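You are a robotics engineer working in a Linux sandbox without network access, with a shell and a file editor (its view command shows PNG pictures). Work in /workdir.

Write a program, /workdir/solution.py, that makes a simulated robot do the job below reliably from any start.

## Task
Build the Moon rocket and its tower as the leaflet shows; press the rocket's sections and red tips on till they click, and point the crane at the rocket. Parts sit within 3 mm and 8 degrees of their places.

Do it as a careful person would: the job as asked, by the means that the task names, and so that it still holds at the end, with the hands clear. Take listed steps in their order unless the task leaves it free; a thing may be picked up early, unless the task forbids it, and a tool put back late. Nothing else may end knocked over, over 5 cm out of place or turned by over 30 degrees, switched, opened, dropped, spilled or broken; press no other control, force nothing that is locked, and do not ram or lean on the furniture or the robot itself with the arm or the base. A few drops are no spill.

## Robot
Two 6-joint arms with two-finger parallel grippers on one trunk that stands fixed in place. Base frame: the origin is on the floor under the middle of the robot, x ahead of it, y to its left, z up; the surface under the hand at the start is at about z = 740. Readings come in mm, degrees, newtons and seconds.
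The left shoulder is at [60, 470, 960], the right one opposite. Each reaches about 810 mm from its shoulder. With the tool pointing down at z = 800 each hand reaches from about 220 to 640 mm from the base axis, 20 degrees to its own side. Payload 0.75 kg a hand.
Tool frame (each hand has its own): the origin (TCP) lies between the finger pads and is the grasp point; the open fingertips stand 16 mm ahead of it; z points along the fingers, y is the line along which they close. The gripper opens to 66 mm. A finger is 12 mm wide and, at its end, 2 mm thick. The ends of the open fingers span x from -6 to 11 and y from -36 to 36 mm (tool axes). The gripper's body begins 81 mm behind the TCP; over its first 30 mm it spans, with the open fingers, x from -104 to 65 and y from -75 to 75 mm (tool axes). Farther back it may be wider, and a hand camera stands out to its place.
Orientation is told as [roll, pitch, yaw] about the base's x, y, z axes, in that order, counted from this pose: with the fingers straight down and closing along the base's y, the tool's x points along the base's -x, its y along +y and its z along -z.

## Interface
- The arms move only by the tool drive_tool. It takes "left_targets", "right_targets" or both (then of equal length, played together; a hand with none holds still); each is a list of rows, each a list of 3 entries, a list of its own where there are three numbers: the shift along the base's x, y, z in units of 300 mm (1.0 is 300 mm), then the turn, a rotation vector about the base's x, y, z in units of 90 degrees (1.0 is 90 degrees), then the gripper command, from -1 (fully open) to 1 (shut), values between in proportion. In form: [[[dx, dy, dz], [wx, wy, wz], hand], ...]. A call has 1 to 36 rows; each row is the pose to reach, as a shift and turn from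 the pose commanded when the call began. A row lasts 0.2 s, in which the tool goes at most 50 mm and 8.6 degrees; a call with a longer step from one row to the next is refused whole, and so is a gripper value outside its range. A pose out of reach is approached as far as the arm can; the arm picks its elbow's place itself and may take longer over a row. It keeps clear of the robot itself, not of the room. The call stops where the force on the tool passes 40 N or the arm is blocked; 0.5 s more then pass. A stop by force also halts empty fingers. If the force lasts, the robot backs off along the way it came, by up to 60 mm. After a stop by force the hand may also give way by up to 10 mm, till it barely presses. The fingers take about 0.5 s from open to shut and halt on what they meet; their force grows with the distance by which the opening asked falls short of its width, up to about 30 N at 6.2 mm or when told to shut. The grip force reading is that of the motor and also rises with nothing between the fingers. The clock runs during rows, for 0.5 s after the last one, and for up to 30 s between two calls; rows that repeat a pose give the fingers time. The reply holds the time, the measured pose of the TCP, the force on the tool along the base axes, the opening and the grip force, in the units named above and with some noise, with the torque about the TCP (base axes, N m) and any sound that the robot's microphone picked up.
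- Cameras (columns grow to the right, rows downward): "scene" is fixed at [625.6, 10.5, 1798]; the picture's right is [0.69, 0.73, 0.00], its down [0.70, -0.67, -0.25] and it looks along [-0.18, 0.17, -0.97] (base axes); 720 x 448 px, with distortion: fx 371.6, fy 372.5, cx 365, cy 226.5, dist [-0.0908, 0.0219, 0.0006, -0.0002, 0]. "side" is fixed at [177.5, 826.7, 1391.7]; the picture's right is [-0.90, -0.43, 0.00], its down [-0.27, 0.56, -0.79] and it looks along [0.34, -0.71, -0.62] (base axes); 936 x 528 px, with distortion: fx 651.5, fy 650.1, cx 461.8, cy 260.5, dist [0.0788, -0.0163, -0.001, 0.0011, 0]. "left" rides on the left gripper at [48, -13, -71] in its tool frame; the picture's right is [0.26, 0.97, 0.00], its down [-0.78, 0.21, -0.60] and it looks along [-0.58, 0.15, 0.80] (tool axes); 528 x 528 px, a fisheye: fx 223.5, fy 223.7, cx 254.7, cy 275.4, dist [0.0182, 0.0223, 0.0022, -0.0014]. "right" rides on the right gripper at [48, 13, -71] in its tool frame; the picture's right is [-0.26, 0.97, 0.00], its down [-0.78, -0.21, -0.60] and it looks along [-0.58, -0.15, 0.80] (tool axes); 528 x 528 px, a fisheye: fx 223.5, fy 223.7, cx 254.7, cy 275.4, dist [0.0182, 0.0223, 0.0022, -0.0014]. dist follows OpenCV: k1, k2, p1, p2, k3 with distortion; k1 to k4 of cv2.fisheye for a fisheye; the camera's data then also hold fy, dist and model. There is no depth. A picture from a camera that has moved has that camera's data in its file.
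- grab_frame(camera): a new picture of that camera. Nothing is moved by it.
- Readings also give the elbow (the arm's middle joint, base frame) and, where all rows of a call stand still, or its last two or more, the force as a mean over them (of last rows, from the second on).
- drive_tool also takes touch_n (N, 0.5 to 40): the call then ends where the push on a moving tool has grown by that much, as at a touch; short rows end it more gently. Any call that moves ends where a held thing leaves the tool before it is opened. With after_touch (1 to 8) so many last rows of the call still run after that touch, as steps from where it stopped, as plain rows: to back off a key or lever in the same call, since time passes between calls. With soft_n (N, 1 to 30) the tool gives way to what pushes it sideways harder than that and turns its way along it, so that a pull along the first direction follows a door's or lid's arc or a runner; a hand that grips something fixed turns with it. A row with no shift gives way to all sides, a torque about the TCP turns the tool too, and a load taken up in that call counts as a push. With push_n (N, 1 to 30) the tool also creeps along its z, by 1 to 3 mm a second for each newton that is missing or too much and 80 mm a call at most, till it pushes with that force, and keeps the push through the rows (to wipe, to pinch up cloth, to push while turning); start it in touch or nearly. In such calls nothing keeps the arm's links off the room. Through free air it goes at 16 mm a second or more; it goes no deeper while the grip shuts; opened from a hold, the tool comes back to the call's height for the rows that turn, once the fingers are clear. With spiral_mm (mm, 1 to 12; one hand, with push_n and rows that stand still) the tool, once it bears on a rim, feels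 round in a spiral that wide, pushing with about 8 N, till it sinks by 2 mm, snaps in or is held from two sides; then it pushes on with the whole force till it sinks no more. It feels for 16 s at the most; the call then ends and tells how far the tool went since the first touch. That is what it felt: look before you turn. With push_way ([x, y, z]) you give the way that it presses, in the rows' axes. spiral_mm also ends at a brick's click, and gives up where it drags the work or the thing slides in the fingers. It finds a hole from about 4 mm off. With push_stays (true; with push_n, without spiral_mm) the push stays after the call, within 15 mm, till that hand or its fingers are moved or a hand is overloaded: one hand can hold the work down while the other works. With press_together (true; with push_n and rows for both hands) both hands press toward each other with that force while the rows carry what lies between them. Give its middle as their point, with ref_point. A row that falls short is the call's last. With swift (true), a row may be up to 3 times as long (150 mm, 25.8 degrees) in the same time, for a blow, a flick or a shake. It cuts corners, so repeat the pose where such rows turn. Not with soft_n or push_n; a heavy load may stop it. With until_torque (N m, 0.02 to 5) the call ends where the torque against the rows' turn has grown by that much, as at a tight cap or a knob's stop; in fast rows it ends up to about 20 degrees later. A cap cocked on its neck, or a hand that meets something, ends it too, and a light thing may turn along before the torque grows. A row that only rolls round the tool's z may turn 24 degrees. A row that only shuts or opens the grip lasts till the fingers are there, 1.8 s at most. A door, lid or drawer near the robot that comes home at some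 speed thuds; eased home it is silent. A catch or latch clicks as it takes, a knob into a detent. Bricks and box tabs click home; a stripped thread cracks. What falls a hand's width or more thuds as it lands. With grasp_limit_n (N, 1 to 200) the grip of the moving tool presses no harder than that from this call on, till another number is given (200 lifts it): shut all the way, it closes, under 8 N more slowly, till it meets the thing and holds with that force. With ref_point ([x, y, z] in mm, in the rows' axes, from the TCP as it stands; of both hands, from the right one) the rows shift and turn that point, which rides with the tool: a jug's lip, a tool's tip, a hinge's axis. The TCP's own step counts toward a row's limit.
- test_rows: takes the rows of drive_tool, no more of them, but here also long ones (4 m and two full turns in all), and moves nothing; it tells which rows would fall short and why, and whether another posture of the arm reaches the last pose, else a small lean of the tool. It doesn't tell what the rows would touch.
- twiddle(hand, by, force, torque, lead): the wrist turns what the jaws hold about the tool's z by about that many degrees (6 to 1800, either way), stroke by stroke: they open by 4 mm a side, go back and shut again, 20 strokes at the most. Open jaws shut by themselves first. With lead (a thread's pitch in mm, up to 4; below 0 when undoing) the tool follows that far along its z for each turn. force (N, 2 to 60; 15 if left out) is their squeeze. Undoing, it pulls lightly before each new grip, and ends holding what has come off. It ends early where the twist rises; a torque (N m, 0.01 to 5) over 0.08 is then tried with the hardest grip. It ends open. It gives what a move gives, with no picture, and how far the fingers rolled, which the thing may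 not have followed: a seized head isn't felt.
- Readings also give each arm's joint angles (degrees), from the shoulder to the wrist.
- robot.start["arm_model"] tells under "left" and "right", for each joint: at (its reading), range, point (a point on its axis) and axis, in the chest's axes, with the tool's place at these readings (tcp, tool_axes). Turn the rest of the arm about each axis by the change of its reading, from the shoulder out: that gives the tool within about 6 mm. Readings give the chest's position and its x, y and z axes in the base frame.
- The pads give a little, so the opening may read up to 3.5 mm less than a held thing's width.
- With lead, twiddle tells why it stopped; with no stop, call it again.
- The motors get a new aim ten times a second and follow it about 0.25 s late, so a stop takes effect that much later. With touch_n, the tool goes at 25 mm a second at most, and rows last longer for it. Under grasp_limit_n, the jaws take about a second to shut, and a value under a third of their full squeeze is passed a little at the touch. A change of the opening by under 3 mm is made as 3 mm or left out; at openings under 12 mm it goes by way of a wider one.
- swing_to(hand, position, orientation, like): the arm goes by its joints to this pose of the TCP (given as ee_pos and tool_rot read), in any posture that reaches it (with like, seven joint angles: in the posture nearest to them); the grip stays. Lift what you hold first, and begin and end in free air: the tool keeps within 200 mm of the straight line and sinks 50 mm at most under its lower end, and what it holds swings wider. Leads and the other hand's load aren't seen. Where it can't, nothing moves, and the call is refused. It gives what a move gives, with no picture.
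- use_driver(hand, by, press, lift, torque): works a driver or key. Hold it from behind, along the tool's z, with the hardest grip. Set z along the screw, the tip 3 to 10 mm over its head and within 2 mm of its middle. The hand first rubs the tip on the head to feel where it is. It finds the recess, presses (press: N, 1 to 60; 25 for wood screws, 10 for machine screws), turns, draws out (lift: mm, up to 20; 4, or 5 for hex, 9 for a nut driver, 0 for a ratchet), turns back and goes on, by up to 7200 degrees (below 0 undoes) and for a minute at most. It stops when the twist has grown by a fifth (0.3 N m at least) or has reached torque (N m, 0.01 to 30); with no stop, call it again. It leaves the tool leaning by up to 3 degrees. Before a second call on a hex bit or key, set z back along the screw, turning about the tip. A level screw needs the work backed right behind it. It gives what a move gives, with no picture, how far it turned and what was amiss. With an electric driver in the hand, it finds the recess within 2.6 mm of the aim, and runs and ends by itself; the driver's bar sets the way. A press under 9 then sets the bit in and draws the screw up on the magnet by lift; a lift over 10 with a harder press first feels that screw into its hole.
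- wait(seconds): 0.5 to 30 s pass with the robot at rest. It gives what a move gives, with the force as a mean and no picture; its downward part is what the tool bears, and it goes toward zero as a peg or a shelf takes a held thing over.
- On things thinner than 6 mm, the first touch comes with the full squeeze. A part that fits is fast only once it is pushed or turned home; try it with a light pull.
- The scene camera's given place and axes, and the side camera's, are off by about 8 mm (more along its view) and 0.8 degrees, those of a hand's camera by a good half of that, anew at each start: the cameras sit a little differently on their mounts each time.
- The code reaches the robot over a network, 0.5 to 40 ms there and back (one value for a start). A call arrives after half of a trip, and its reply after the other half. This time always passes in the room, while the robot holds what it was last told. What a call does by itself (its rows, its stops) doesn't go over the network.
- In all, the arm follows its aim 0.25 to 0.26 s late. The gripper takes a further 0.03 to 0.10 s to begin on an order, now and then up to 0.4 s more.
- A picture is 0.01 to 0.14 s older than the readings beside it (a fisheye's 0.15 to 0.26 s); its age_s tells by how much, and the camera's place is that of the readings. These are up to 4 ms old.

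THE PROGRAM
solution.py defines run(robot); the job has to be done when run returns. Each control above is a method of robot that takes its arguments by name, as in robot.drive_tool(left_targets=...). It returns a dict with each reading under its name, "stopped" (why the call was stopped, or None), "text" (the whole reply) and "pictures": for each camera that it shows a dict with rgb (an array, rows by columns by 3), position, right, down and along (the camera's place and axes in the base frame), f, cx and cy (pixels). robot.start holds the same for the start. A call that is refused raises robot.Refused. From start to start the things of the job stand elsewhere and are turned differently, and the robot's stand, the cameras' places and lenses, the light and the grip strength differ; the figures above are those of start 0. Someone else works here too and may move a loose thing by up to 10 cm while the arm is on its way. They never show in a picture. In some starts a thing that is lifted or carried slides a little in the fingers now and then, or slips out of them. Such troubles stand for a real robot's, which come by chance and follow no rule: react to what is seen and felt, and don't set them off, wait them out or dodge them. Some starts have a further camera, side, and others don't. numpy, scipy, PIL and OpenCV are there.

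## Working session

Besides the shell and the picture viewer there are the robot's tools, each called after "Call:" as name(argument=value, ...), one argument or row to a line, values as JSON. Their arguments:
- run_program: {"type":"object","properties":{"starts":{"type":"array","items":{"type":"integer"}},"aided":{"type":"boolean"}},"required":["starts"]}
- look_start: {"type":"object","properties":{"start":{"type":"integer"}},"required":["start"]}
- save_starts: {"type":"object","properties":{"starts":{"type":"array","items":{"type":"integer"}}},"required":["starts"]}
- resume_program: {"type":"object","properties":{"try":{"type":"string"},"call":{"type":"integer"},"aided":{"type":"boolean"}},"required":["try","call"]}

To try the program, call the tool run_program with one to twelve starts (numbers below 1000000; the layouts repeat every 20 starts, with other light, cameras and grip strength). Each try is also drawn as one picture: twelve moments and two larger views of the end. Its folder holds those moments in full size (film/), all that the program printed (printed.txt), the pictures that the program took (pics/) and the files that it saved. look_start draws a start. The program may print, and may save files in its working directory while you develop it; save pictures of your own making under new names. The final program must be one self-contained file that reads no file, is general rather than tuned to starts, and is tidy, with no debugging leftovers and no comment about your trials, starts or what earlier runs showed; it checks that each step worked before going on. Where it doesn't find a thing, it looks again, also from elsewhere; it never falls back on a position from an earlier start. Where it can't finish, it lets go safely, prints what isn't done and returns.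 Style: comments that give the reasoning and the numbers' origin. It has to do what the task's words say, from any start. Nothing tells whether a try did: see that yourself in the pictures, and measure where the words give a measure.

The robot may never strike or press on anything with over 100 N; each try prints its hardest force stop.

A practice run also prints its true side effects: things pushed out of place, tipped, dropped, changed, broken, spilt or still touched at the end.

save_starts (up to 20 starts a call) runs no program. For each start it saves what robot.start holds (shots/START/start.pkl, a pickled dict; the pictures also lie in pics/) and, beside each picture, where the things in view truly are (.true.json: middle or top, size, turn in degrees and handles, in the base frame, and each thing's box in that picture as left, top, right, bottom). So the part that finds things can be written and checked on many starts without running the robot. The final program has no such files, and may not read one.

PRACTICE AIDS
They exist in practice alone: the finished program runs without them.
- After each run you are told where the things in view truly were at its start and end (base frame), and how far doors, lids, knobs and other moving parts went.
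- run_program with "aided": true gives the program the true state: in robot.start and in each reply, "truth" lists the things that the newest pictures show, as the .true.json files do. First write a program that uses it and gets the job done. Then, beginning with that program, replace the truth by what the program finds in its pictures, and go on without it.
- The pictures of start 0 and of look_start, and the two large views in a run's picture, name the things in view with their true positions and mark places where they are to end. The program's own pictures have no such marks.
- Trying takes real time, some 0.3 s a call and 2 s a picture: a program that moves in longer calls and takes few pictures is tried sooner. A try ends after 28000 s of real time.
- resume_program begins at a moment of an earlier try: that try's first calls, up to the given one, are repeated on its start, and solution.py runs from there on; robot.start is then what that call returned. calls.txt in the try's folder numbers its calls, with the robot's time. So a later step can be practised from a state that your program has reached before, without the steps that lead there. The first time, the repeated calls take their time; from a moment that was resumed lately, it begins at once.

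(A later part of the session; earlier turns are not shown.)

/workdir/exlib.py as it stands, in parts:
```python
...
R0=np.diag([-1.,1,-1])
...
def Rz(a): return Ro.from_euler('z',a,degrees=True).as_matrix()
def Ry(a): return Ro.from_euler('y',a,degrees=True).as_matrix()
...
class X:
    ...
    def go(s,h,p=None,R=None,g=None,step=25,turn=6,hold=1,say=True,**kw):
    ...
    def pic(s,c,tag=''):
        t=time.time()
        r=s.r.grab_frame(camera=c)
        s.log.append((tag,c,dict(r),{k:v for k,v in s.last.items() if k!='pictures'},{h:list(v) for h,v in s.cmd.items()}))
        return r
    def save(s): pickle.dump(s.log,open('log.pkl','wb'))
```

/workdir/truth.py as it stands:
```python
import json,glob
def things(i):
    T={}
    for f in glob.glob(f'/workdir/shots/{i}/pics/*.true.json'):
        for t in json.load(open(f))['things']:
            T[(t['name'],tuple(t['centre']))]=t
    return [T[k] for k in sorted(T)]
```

```bash
cd /workdir; ls runs/003_start0 runs/003_start0/*/; head -30 runs/003_start0/printed.txt; head -5 runs/003_start0/calls.txt; cat > mont.py <<'E'
import sys,cv2,numpy as np
def mont(files,out,cols=3,scale=1,crop=None):
    ims=[cv2.imread(f) if isinstance(f,str) else f for f in files]
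    if crop: ims=[im[crop[1]:crop[3],crop[0]:crop[2]] for im in ims]
    if scale!=1: ims=[cv2.resize(im,None,fx=scale,fy=scale,interpolation=cv2.INTER_CUBIC if scale>1 else cv2.INTER_AREA) for im in ims]
    H=max(im.shape[0] for im in ims); W=max(im.shape[1] for im in ims)
    ims=[cv2.copyMakeBorder(im,0,H-im.shape[0],0,W-im.shape[1],0) for im in ims]
    while len(ims)%cols: ims.append(ims[0]*0)
    cv2.imwrite(out,np.vstack([np.hstack(ims[i:i+cols]) for i in range(0,len(ims),cols)]))
E
python3 -c "
from mont import *; import glob
f=sorted(glob.glob('runs/003_start0/pics/*.png')); print(f)
f=[a for a in f if '000_' not in a]
mont(f[:6],'v/a.png'); mont(f[6:10],'v/b.png',2,1.4); mont(f[11:],'v/c.png',2,1.4)
"
```

```text
runs/003_start0:
calls.txt
film
film.png
log.pkl
pics
printed.txt
solution.py

runs/003_start0/film/:
00_0s.png
01_5s.png
02_5s.png
03_11s.png
04_11s.png
05_16s.png
06_16s.png
07_24s.png
08_24s.png
09_29s.png
10_29s.png
11_31s.png

runs/003_start0/pics/:
000_left.json
000_left.png
000_right.json
000_right.png
000_scene.json
000_scene.png
000_side.json
000_side.png
002_left.json
002_left.png
004_left.json
004_left.png
007_left.json
007_left.png
009_left.json
009_left.png
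011_left.json
011_left.png
014_left.json
014_left.png
016_left.json
016_left.png
019_left.json
019_left.png
021_left.json
021_left.png
023_left.json
023_left.png
026_left.json
026_left.png
028_right.json
028_right.png
030_right.json
030_right.png
033_right.json
033_right.png
035_right.json
035_right.png
['Refused', '__class__', '__delattr__', '__dict__', '__dir__', '__doc__', '__eq__', '__firstlineno__', '__format__', '__ge__', '__getattr__', '__getattribute__', '__getstate__', '__gt__', '__hash__', '__init__', '__init_subclass__', '__le__', '__lt__', '__module__', '__ne__', '__new__', '__reduce__', '__reduce_ex__', '__repr__', '__setattr__', '__sizeof__', '__static_attributes__', '__str__', '__subclasshook__', '__weakref__', '_answer', '_n', 'start']
left t 2.0 cmd [380. 330. 950.] [0. 0. 0.] at [380.0, 329.0, 952.9] [0.0, 0.1, -0.1] F [1.9, -2.5, 0.7] w 66.0 0.0 None [] 0.9s
time: 2.0
left_ee_pos: [380.0, 329.0, 952.9]
left_tool_rot: [0.0, 0.1, -0.1]
left_wrist_force: [1.9, -2.5, 0.7]
left_ft_torque: [0.03, 0.04, 0.04]
left_gripper_width: 66.0
left_grasp_force: 0.0
left_joint angles: [23.8, 1.8, 0.0, 108.7, 0.1, 69.5, 23.6]
left_elbow: [123.0, 441.9, 1258.1]
right_ee_pos: [349.1, -26.3, 953.9]
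right_tool_rot: [-1.1, 0.9, 0.5]
right_wrist_force: [-0.4, 0.7, -0.1]
right_ft_torque: [0.03, 0.0, -0.03]
right_gripper_width: 66.0
right_grasp_force: 0.1
right_joint angles: [56.8, 38.9, 0.0, 51.6, 0.2, 91.0, 56.2]
right_elbow: [187.8, -273.9, 1156.1]
left joints allow a turn about the tool's z of: [190.0, -150.0]
chest position: [-0.1, -0.1, 960.0]
chest axes: [[1.0, 0.0, 0.0], [0.0, 1.0, 0.0], [0.0, 0.0, 1.0]]
dict_keys(['stopped', 'text', 'time', 'left_ee_pos', 'left_tool_rot', 'left_wrist_force', 'left_ft_torque', 'left_gripper_width', 'left_grasp_force', 'left_joint angles', 'left_elbow', 'right_ee_pos', 'right_tool_rot', 'right_wrist_force', 'right_ft_torque', 'right_gripper_width', 'right_grasp_force', 'right_joint angles', 'right_elbow', "left joints allow a turn about the tool's z of", 'chest position', 'chest axes', 'truth', 'pictures'])
0.5096888542175293 taken dict_keys(['stopped', 'text', 'taken', 'truth', 'pictures'])
left t 3.7 cmd [400. 340. 850.] [0. 0. 0.] at [398.8, 338.3, 854.7] [-0.3, -0.6, -0.2] F [0.5, -1.3, 1.6] w 66.0 0.0 None [] 0.8s
left t 5.4 cmd [470. 420. 860.] [0. 0. 0.] at [464.1, 418.1, 859.8] [-0.3, 0.3, -0.1] F [-4.1, 0.0, -0.4] w 66.0 0.0 None [] 0.8s
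left t 7.2 cmd [480. 330. 920.] [0. 0. 0.] at [476.5, 333.0, 918.8] [-0.2, 0.4, -0.2] F [-4.2, 3.0, -1.1] w 66.0 0.1 None [] 0.8s
left t 9.5 cmd [540. 150. 920.] [0. 0. 0.] at [537.2, 152.0, 916.2] [0.2, 0.5, -0.3] F [-8.5, 6.1, -2.5] w 66.0 0.0 None [] 1.1s
left t 11.0 cmd [540. 150. 830.] [0. 0. 0.] at [538.8, 150.2, 831.0] [-0.2, -0.2, -0.3] F [1.0, -0.2, 1.6] w 66.0 0.2 None [] 0.7s
left t 14.8 cmd [560. 150. 950.] [  0. -85.   0.] at [562.5, 153.0, 950.3] [2.5, -85.0, -2.7] F [1.0, -1.2, 2.2] w 66.0 0.0 None [] 1.7s
1 2.0 s drive_tool
2 2.0 s grab_frame
3 3.7 s drive_tool
4 3.7 s grab_frame
5 5.4 s drive_tool
['runs/003_start0/pics/000_left.png', 'runs/003_start0/pics/000_right.png', 'runs/003_start0/pics/000_scene.png', 'runs/003_start0/pics/000_side.png', 'runs/003_start0/pics/002_left.png', 'runs/003_start0/pics/004_left.png', 'runs/003_start0/pics/007_left.png', 'runs/003_start0/pics/009_left.png', 'runs/003_start0/pics/011_left.png', 'runs/003_start0/pics/014_left.png', 'runs/003_start0/pics/016_left.png', 'runs/003_start0/pics/019_left.png', 'runs/003_start0/pics/021_left.png', 'runs/003_start0/pics/023_left.png', 'runs/003_start0/pics/026_left.png', 'runs/003_start0/pics/028_right.png', 'runs/003_start0/pics/030_right.png', 'runs/003_start0/pics/033_right.png', 'runs/003_start0/pics/035_right.png']
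```

View /workdir/v/a.png

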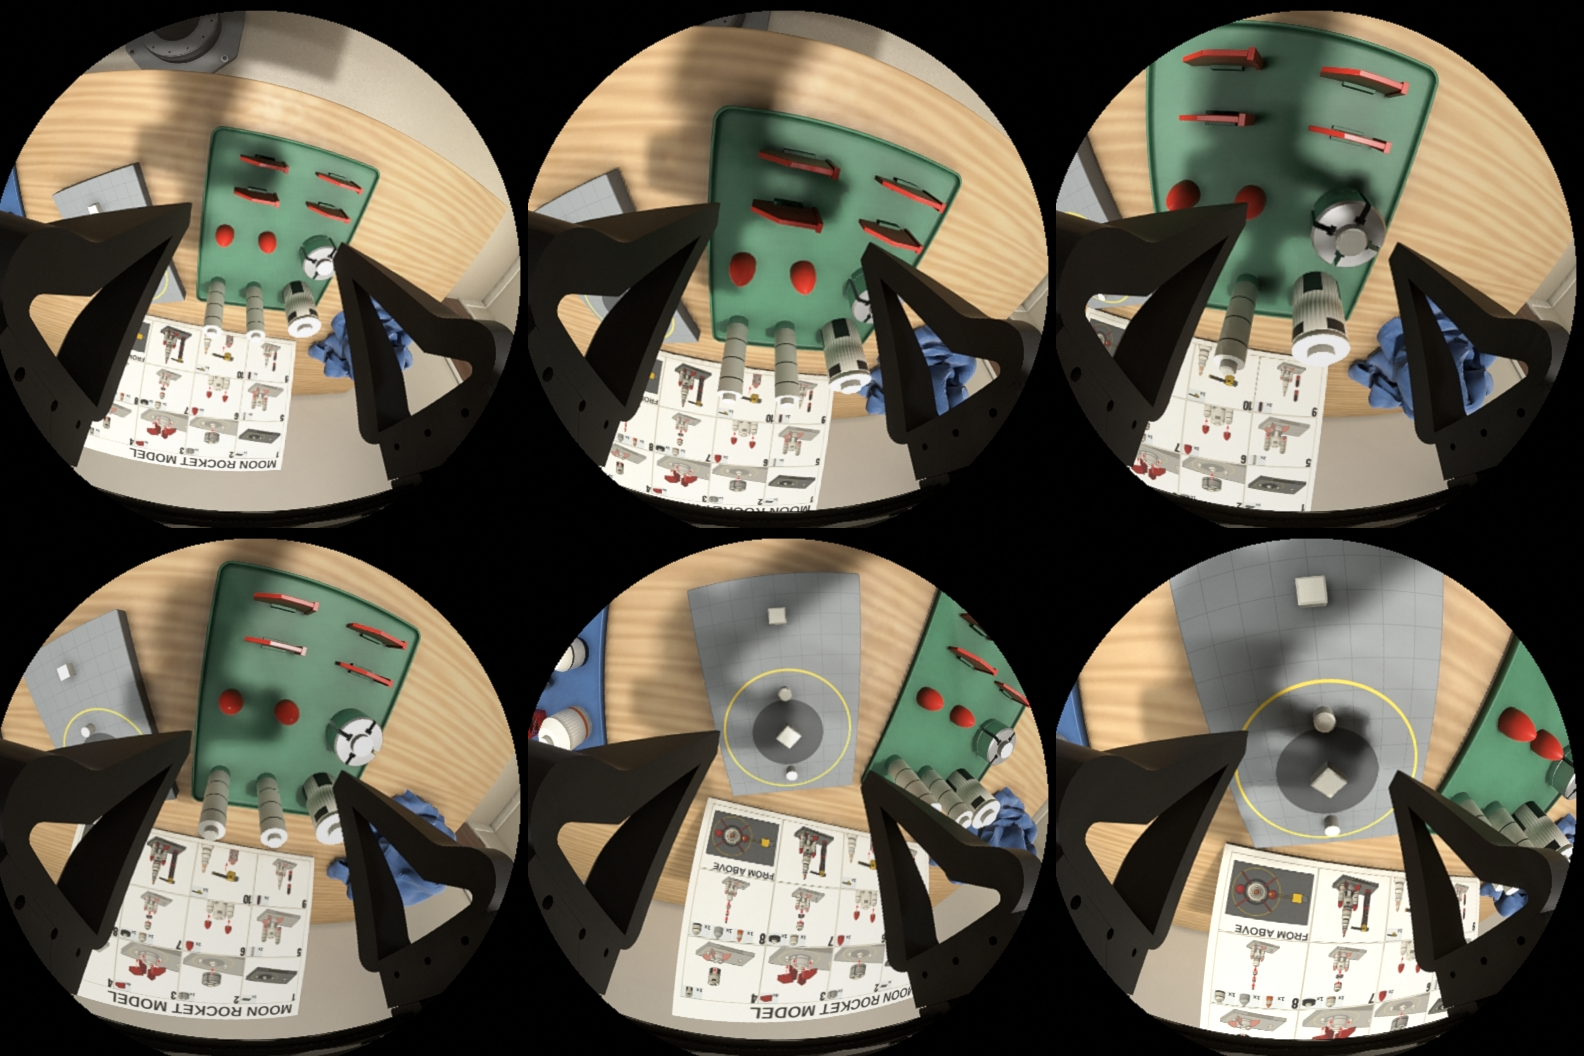

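View /workdir/v/b.png

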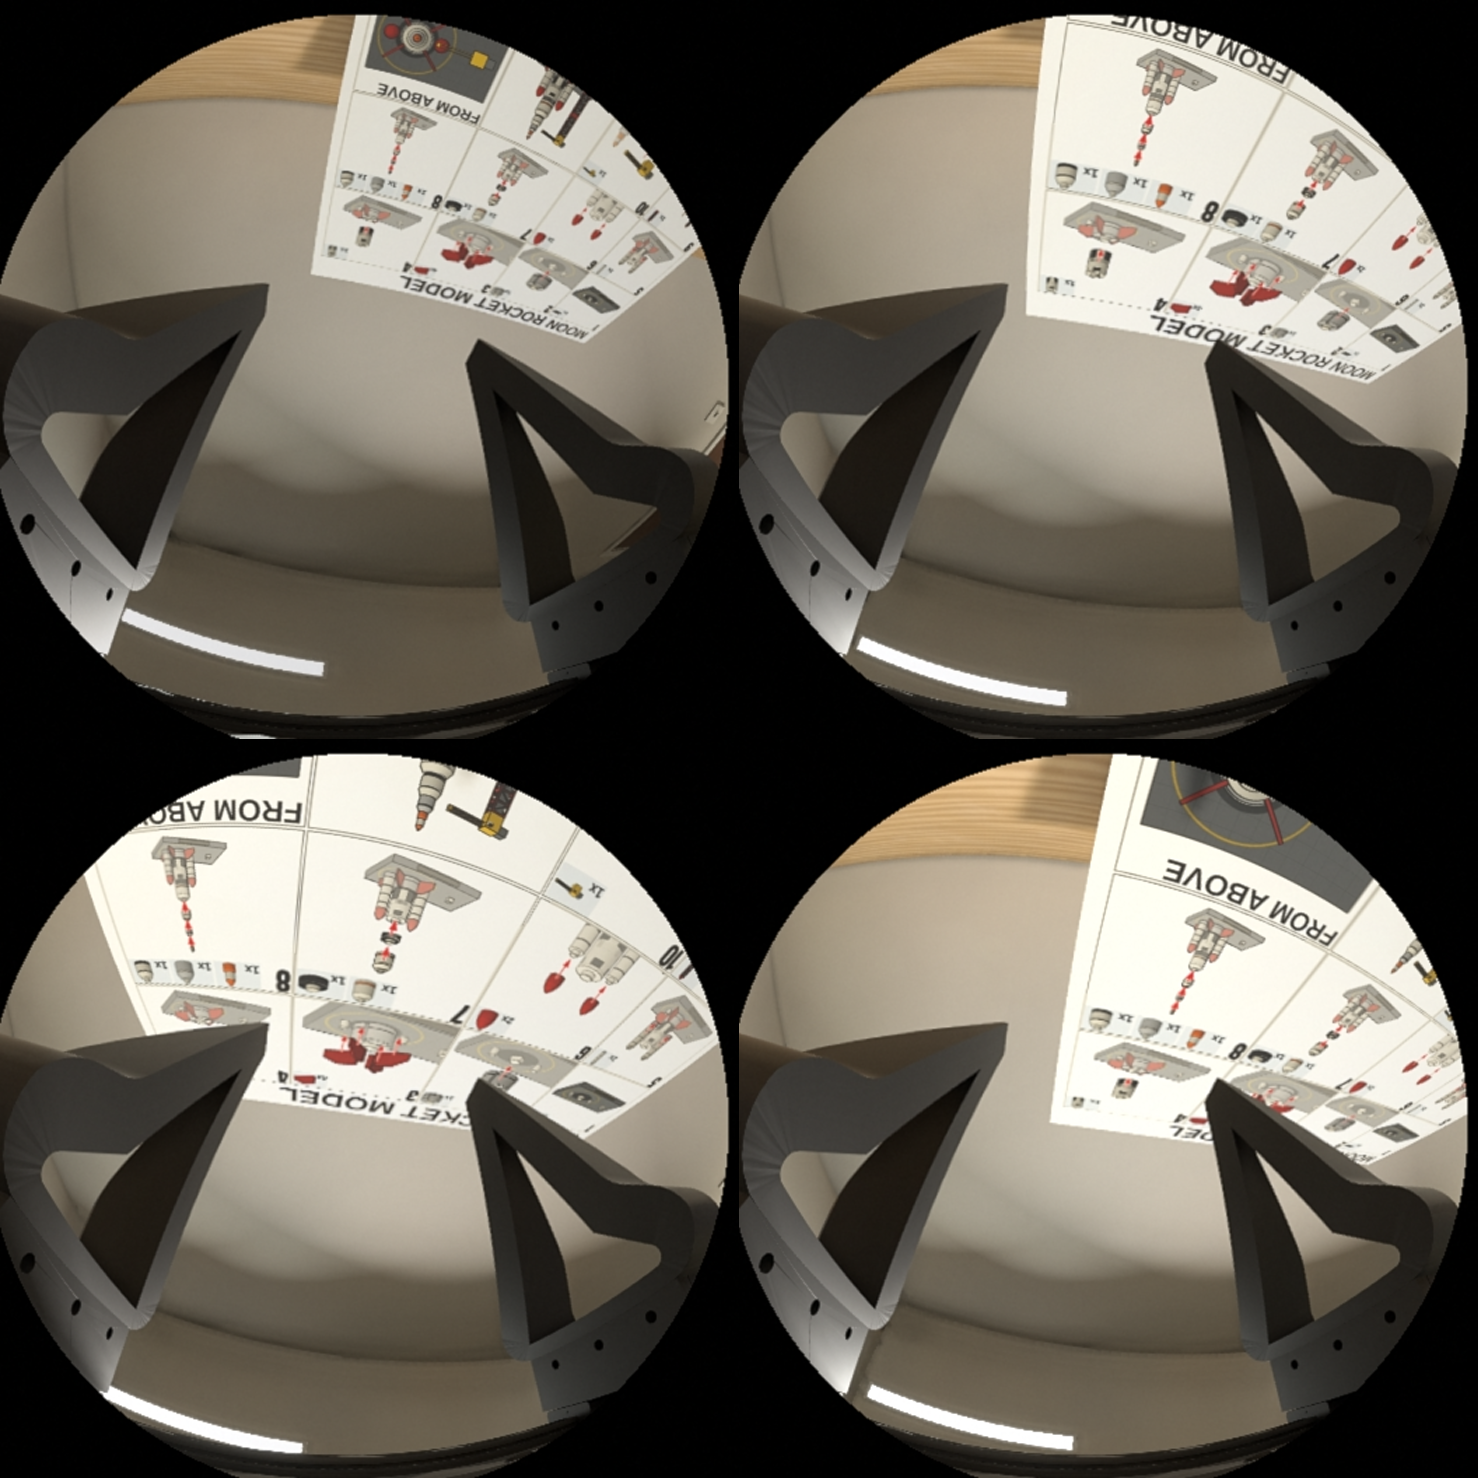

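View /workdir/v/c.png

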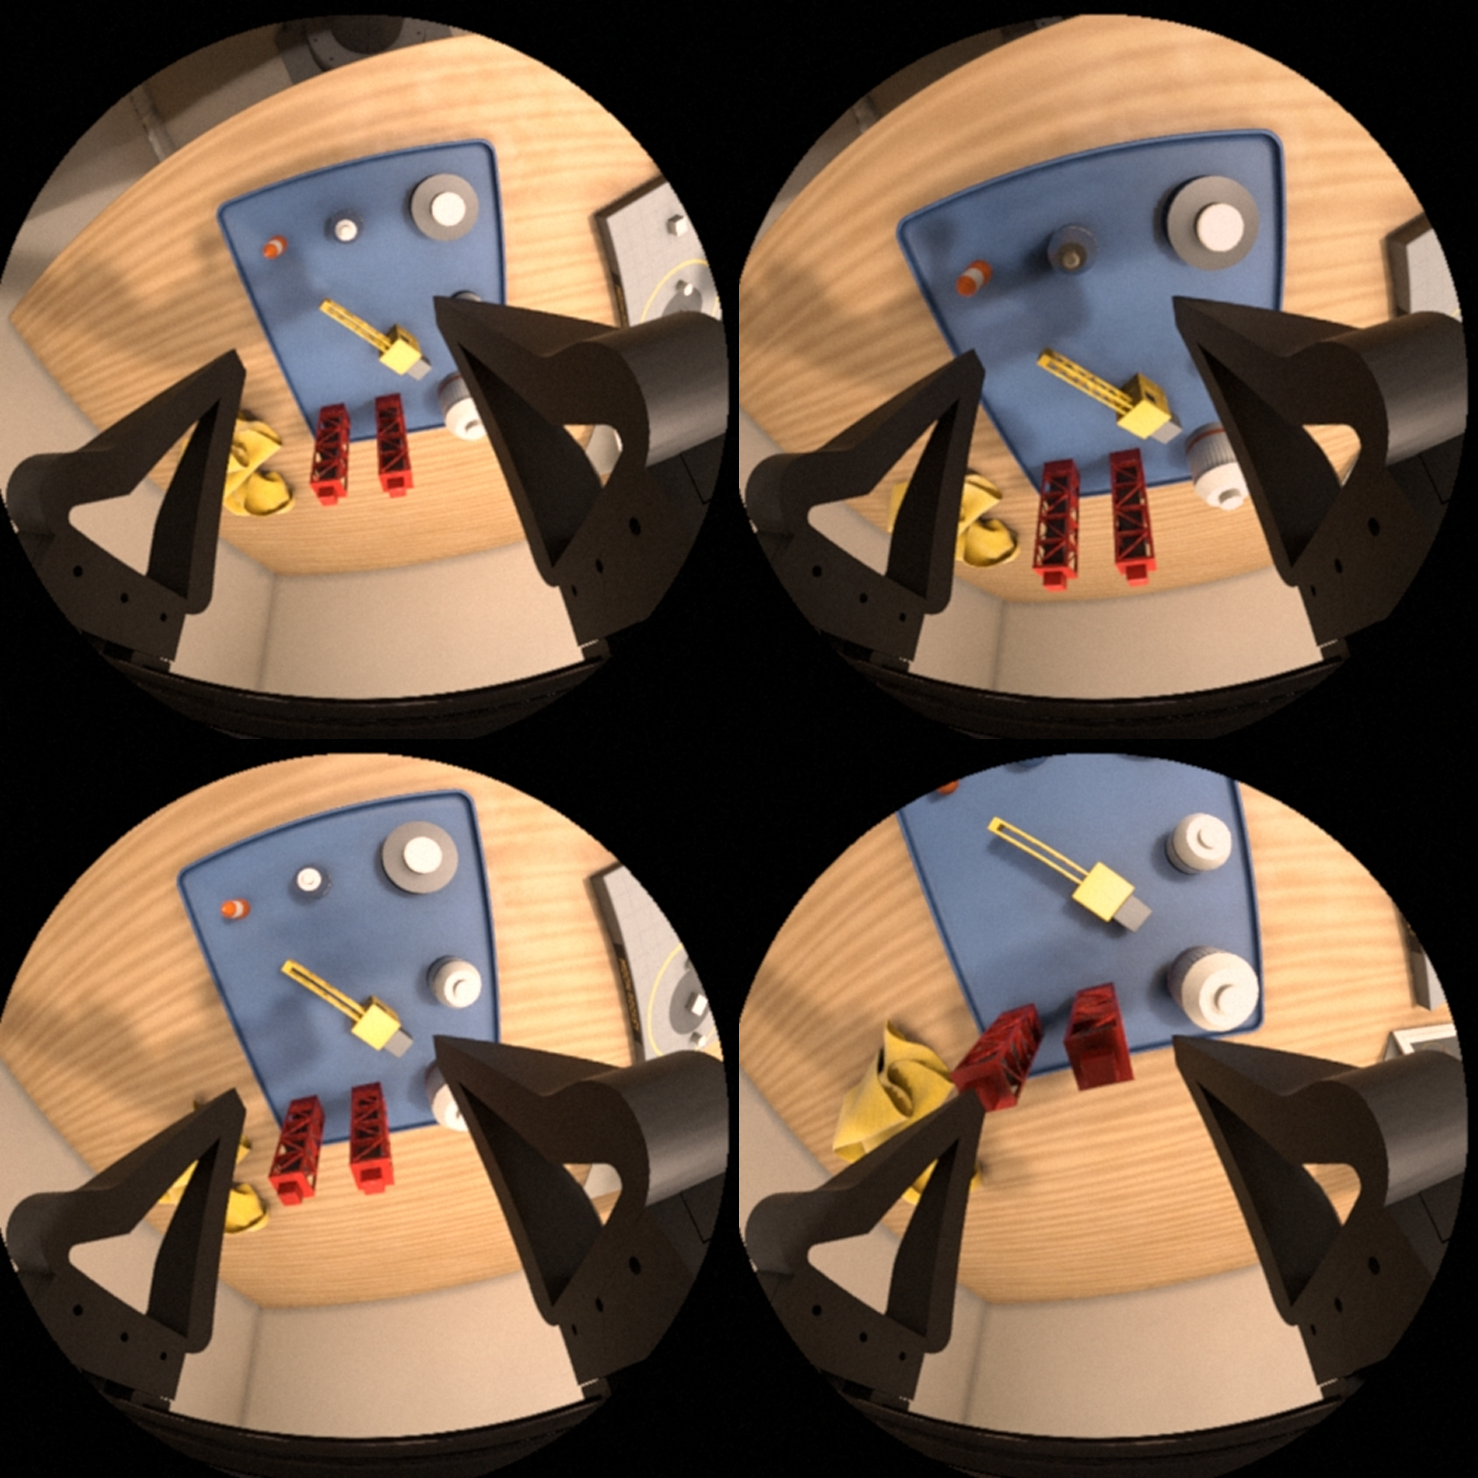

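View /workdir/runs/003_start0/film.png

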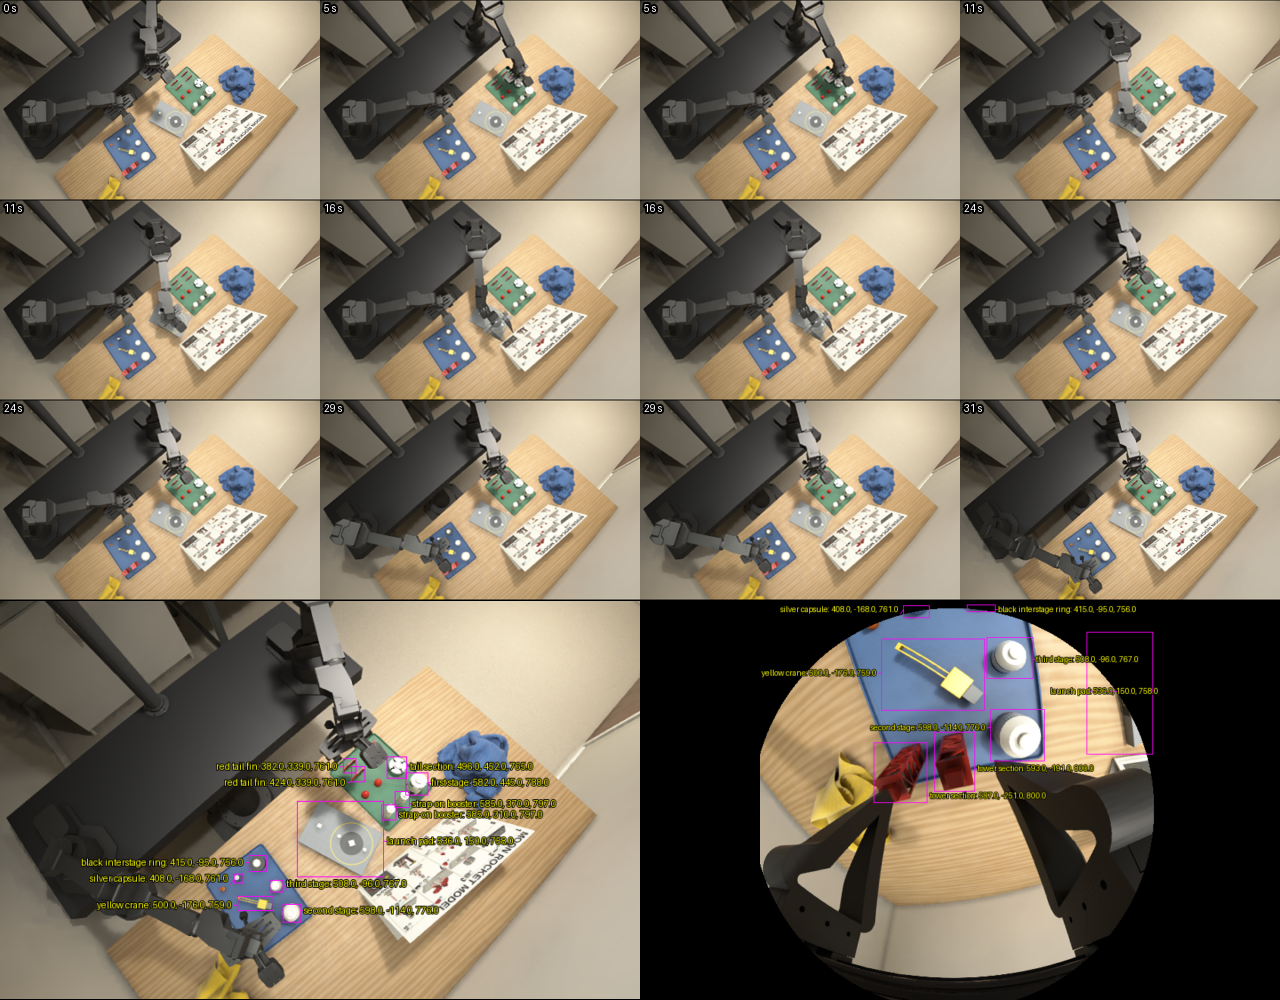

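```bash
cd /workdir
cat > cam.py <<'E'
import numpy as np, cv2, pickle
from scipy.spatial.transform import Rotation as Ro
def fish_proj(p,Pc):
    x,y,z=Pc[...,0],Pc[...,1],Pc[...,2]
    k=p['dist']
    if p['model']=='fisheye':
        r=np.hypot(x,y)+1e-12; t=np.arctan2(r,z); t2=t*t
        s=t*(1+t2*(k[0]+t2*(k[1]+t2*(k[2]+t2*k[3]))))/r
        return np.stack([p['f']*x*s+p['cx'],p['fy']*y*s+p['cy']],-1)
    a,b=x/z,y/z; r2=a*a+b*b; s=1+r2*(k[0]+r2*(k[1]+r2*k[4]))
    return np.stack([p['f']*(a*s+2*k[2]*a*b+k[3]*(r2+2*a*a))+p['cx'],p['fy']*(b*s+k[2]*(r2+2*b*b)+2*k[3]*a*b)+p['cy']],-1)
def campose(p):
    R=np.stack([p['right'],p['down'],p['along']],1); u,_,v=np.linalg.svd(R)
    return np.array(p['position'],float),u@v
def proj(p,P,pose=None):
    c,R=pose or campose(p)
    return fish_proj(p,(np.asarray(P,float)-c)@R)
def rectify(p,z,x0,x1,y0,y1,s=2,pose=None,yaw=0,o=(0,0)):
    X,Y=np.meshgrid(np.arange(x0,x1,1/s),np.arange(y1,y0,-1/s))
    c,n=np.cos(np.radians(yaw)),np.sin(np.radians(yaw))
    uv=proj(p,np.stack([o[0]+c*X-n*Y,o[1]+n*X+c*Y,X*0+z],-1),pose).astype(np.float32)
    return cv2.remap(p['rgb'][...,::-1],uv[...,0],uv[...,1],cv2.INTER_CUBIC)
def load(run):
    L=pickle.load(open(f'/workdir/runs/{run}/log.pkl','rb'))
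    return [dict(tag=t,hand=c,pic=r['pictures'][c],read=rd,cmd=cmd,truth=r.get('truth')) for t,c,r,rd,cmd in L]
E
python3 -c "
from cam import *; from mont import *
L=load('003_start0')
ims=[rectify(L[i]['pic'],764,-130,130,-90,90,3,yaw=18,o=(536,150)) for i in (4,5)]
ims+=[rectify(L[i]['pic'],744,340,650,250,510,2.2) for i in (0,3)]
mont(ims,'v/a.png',2)
print(L[4]['truth'])
"
```

```text
[{'name': 'launch pad', 'centre': [536.0, 150.0, 758.0], 'size': [230.0, 150.0, 36.0], 'yaw': 18.0, 'tilt': 0, 'foot_top_z': [740.0, 776.0]}, {'name': 'tail section', 'centre': [496.0, 452.0, 765.0], 'size': [60.0, 60.0, 43.0], 'yaw': 78.0, 'tilt': 0, 'foot_top_z': [744.0, 787.0]}, {'name': 'red tail fin', 'centre': [382.0, 434.0, 761.0], 'size': [54.0, 8.0, 33.0], 'yaw': -90.0, 'tilt': 0, 'foot_top_z': [744.0, 777.0]}, {'name': 'red tail fin', 'centre': [382.0, 339.0, 761.0], 'size': [54.0, 8.0, 33.0], 'yaw': -90.0, 'tilt': 0, 'foot_top_z': [744.0, 777.0]}, {'name': 'red tail fin', 'centre': [424.0, 434.0, 761.0], 'size': [54.0, 8.0, 33.0], 'yaw': -90.0, 'tilt': 0, 'foot_top_z': [744.0, 777.0]}, {'name': 'red tail fin', 'centre': [424.0, 339.0, 761.0], 'size': [54.0, 8.0, 33.0], 'yaw': -90.0, 'tilt': 0, 'foot_top_z': [744.0, 777.0]}, {'name': 'strap-on booster', 'centre': [585.0, 370.0, 797.0], 'size': [26.0, 26.0, 106.0], 'yaw': -90.0, 'tilt': 0, 'foot_top_z': [744.0, 850.0]}, {'name': 'tower section', 'centre': [593.0, -191.0, 800.0], 'size': [27.0, 27.0, 112.0], 'yaw': -96.0, 'tilt': 0, 'foot_top_z': [744.0, 856.0]}, {'name': 'strap-on booster', 'centre': [585.0, 310.0, 797.0], 'size': [26.0, 26.0, 106.0], 'yaw': -90.0, 'tilt': 0, 'foot_top_z': [744.0, 850.0]}, {'name': 'tower section', 'centre': [587.0, -251.0, 800.0], 'size': [27.0, 27.0, 112.0], 'yaw': -96.0, 'tilt': 0, 'foot_top_z':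 [744.0, 856.0]}, {'name': 'yellow crane', 'centre': [500.0, -176.0, 759.0], 'size': [109.0, 26.0, 30.0], 'yaw': -147.0, 'tilt': 0, 'foot_top_z': [744.0, 774.0]}, {'name': 'first stage', 'centre': [582.0, 445.0, 788.0], 'size': [49.0, 49.0, 89.0], 'yaw': -90.0, 'tilt': 0, 'foot_top_z': [744.0, 833.0]}, {'name': 'black interstage ring', 'centre': [415.0, -95.0, 756.0], 'size': [49.0, 49.0, 25.0], 'yaw': -96.0, 'tilt': 0, 'foot_top_z': [744.0, 769.0]}, {'name': 'second stage', 'centre': [598.0, -114.0, 776.0], 'size': [49.0, 49.0, 65.0], 'yaw': -96.0, 'tilt': 0, 'foot_top_z': [744.0, 809.0]}, {'name': 'third stage', 'centre': [508.0, -96.0, 767.0], 'size': [34.0, 34.0, 47.0], 'yaw': -96.0, 'tilt': 0, 'foot_top_z': [744.0, 791.0]}, {'name': 'silver capsule', 'centre': [408.0, -168.0, 761.0], 'size': [25.0, 25.0, 34.0], 'yaw': -96.0, 'tilt': 0, 'foot_top_z': [744.0, 778.0]}]
```

View /workdir/v/a.png

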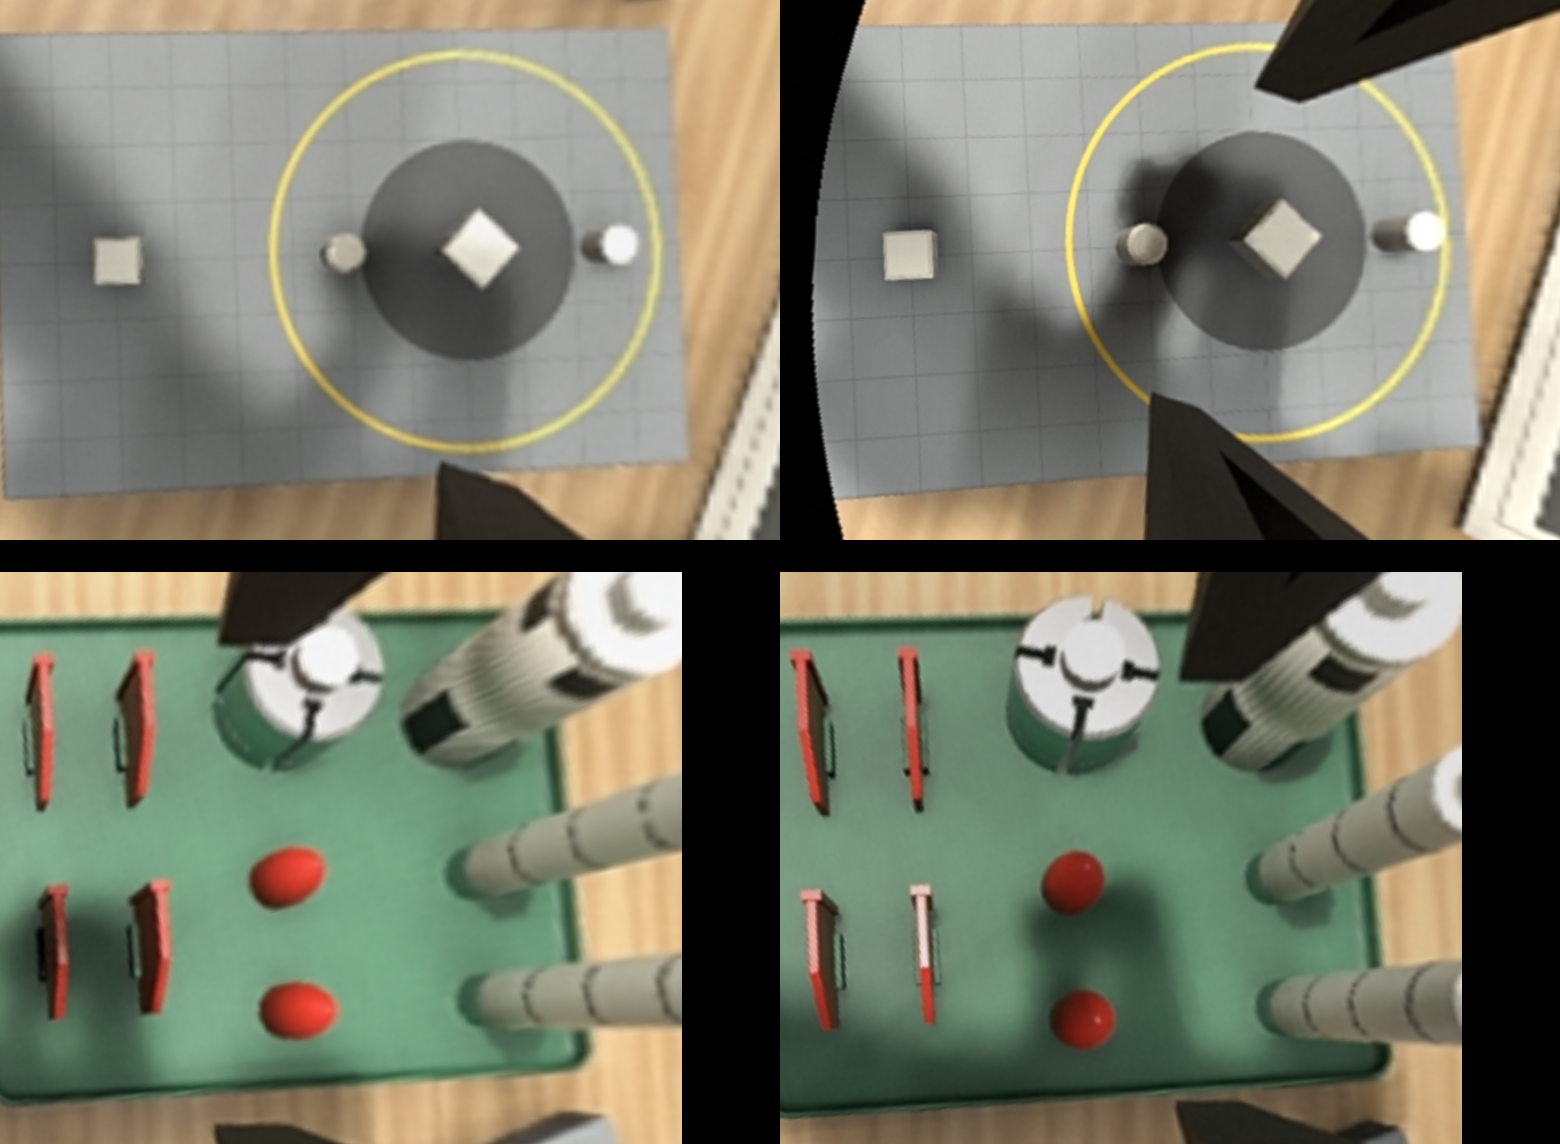

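```bash
cd /workdir; cat >> exlib.py <<'E'
SH={'left':np.array([60.,470,960]),'right':np.array([60.,-470,960])}
def toolR(heading,tilt,roll=0): return Rz(heading)@Ry(-tilt)@R0@Rz(roll)
def radial(h,p): return np.degrees(np.arctan2(p[1]-SH[h][1],p[0]-SH[h][0]))
def reach(h,p,R): return np.linalg.norm(np.array(p)-199.7*R[:,2]-SH[h])
def find(robot,name): return [t for t in robot.start['truth'] if name in t['name']]
E
cat exlib.py > solution.py; cat >> solution.py <<'E'
def run(robot):
    x=X(robot); rng=np.random.default_rng(1)
    pad=np.array(find(robot,'pad')[0]['centre'])
    trays={'left':np.mean([t['centre'] for t in find(robot,'fin')],0)+[80,0,0],'right':np.array(find(robot,'third')[0]['centre'])+[0,-70,0]}
    x.go('right',[300,-400,1000],R0,step=30)
    for h in('left','right'):
        sg=1 if h=='left' else -1
        x.go(h,[pad[0]-30,pad[1]+sg*130,980],R0,step=30)
        for g in (-1,-.6,-.2,.2,.6,1):
            x.go(h,g=g,hold=5); x.pic(h,'fingers')
        x.go(h,g=-1,hold=3)
        for tgt,zlo,n in ((pad,830,26),(trays[h],900,16)):
            k=0
            x.go(h,[*x.cmd[h][0][:2],940],step=30)
            while k<n:
                p=np.array([tgt[0]+rng.uniform(-70,40),tgt[1]+rng.uniform(-70,70),zlo+rng.uniform(0,150)])
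                R=toolR(radial(h,p)+rng.uniform(-60,60),rng.uniform(-10,50),rng.uniform(-30,30)*(rng.random()<.3))
                if reach(h,p,R)>590: continue
                if tgt is pad and p[2]<900 and R[2,2]>-.87: continue
                if k==0: x.go(h,[p[0],p[1],940],R,step=30,turn=7)
                x.go(h,p,R,step=30,turn=7,hold=2); x.pic(h,'cal'); k+=1
        x.go(h,[300,sg*400,1000],R0,step=30)
    x.save()
E
```

```text
(no output)
```

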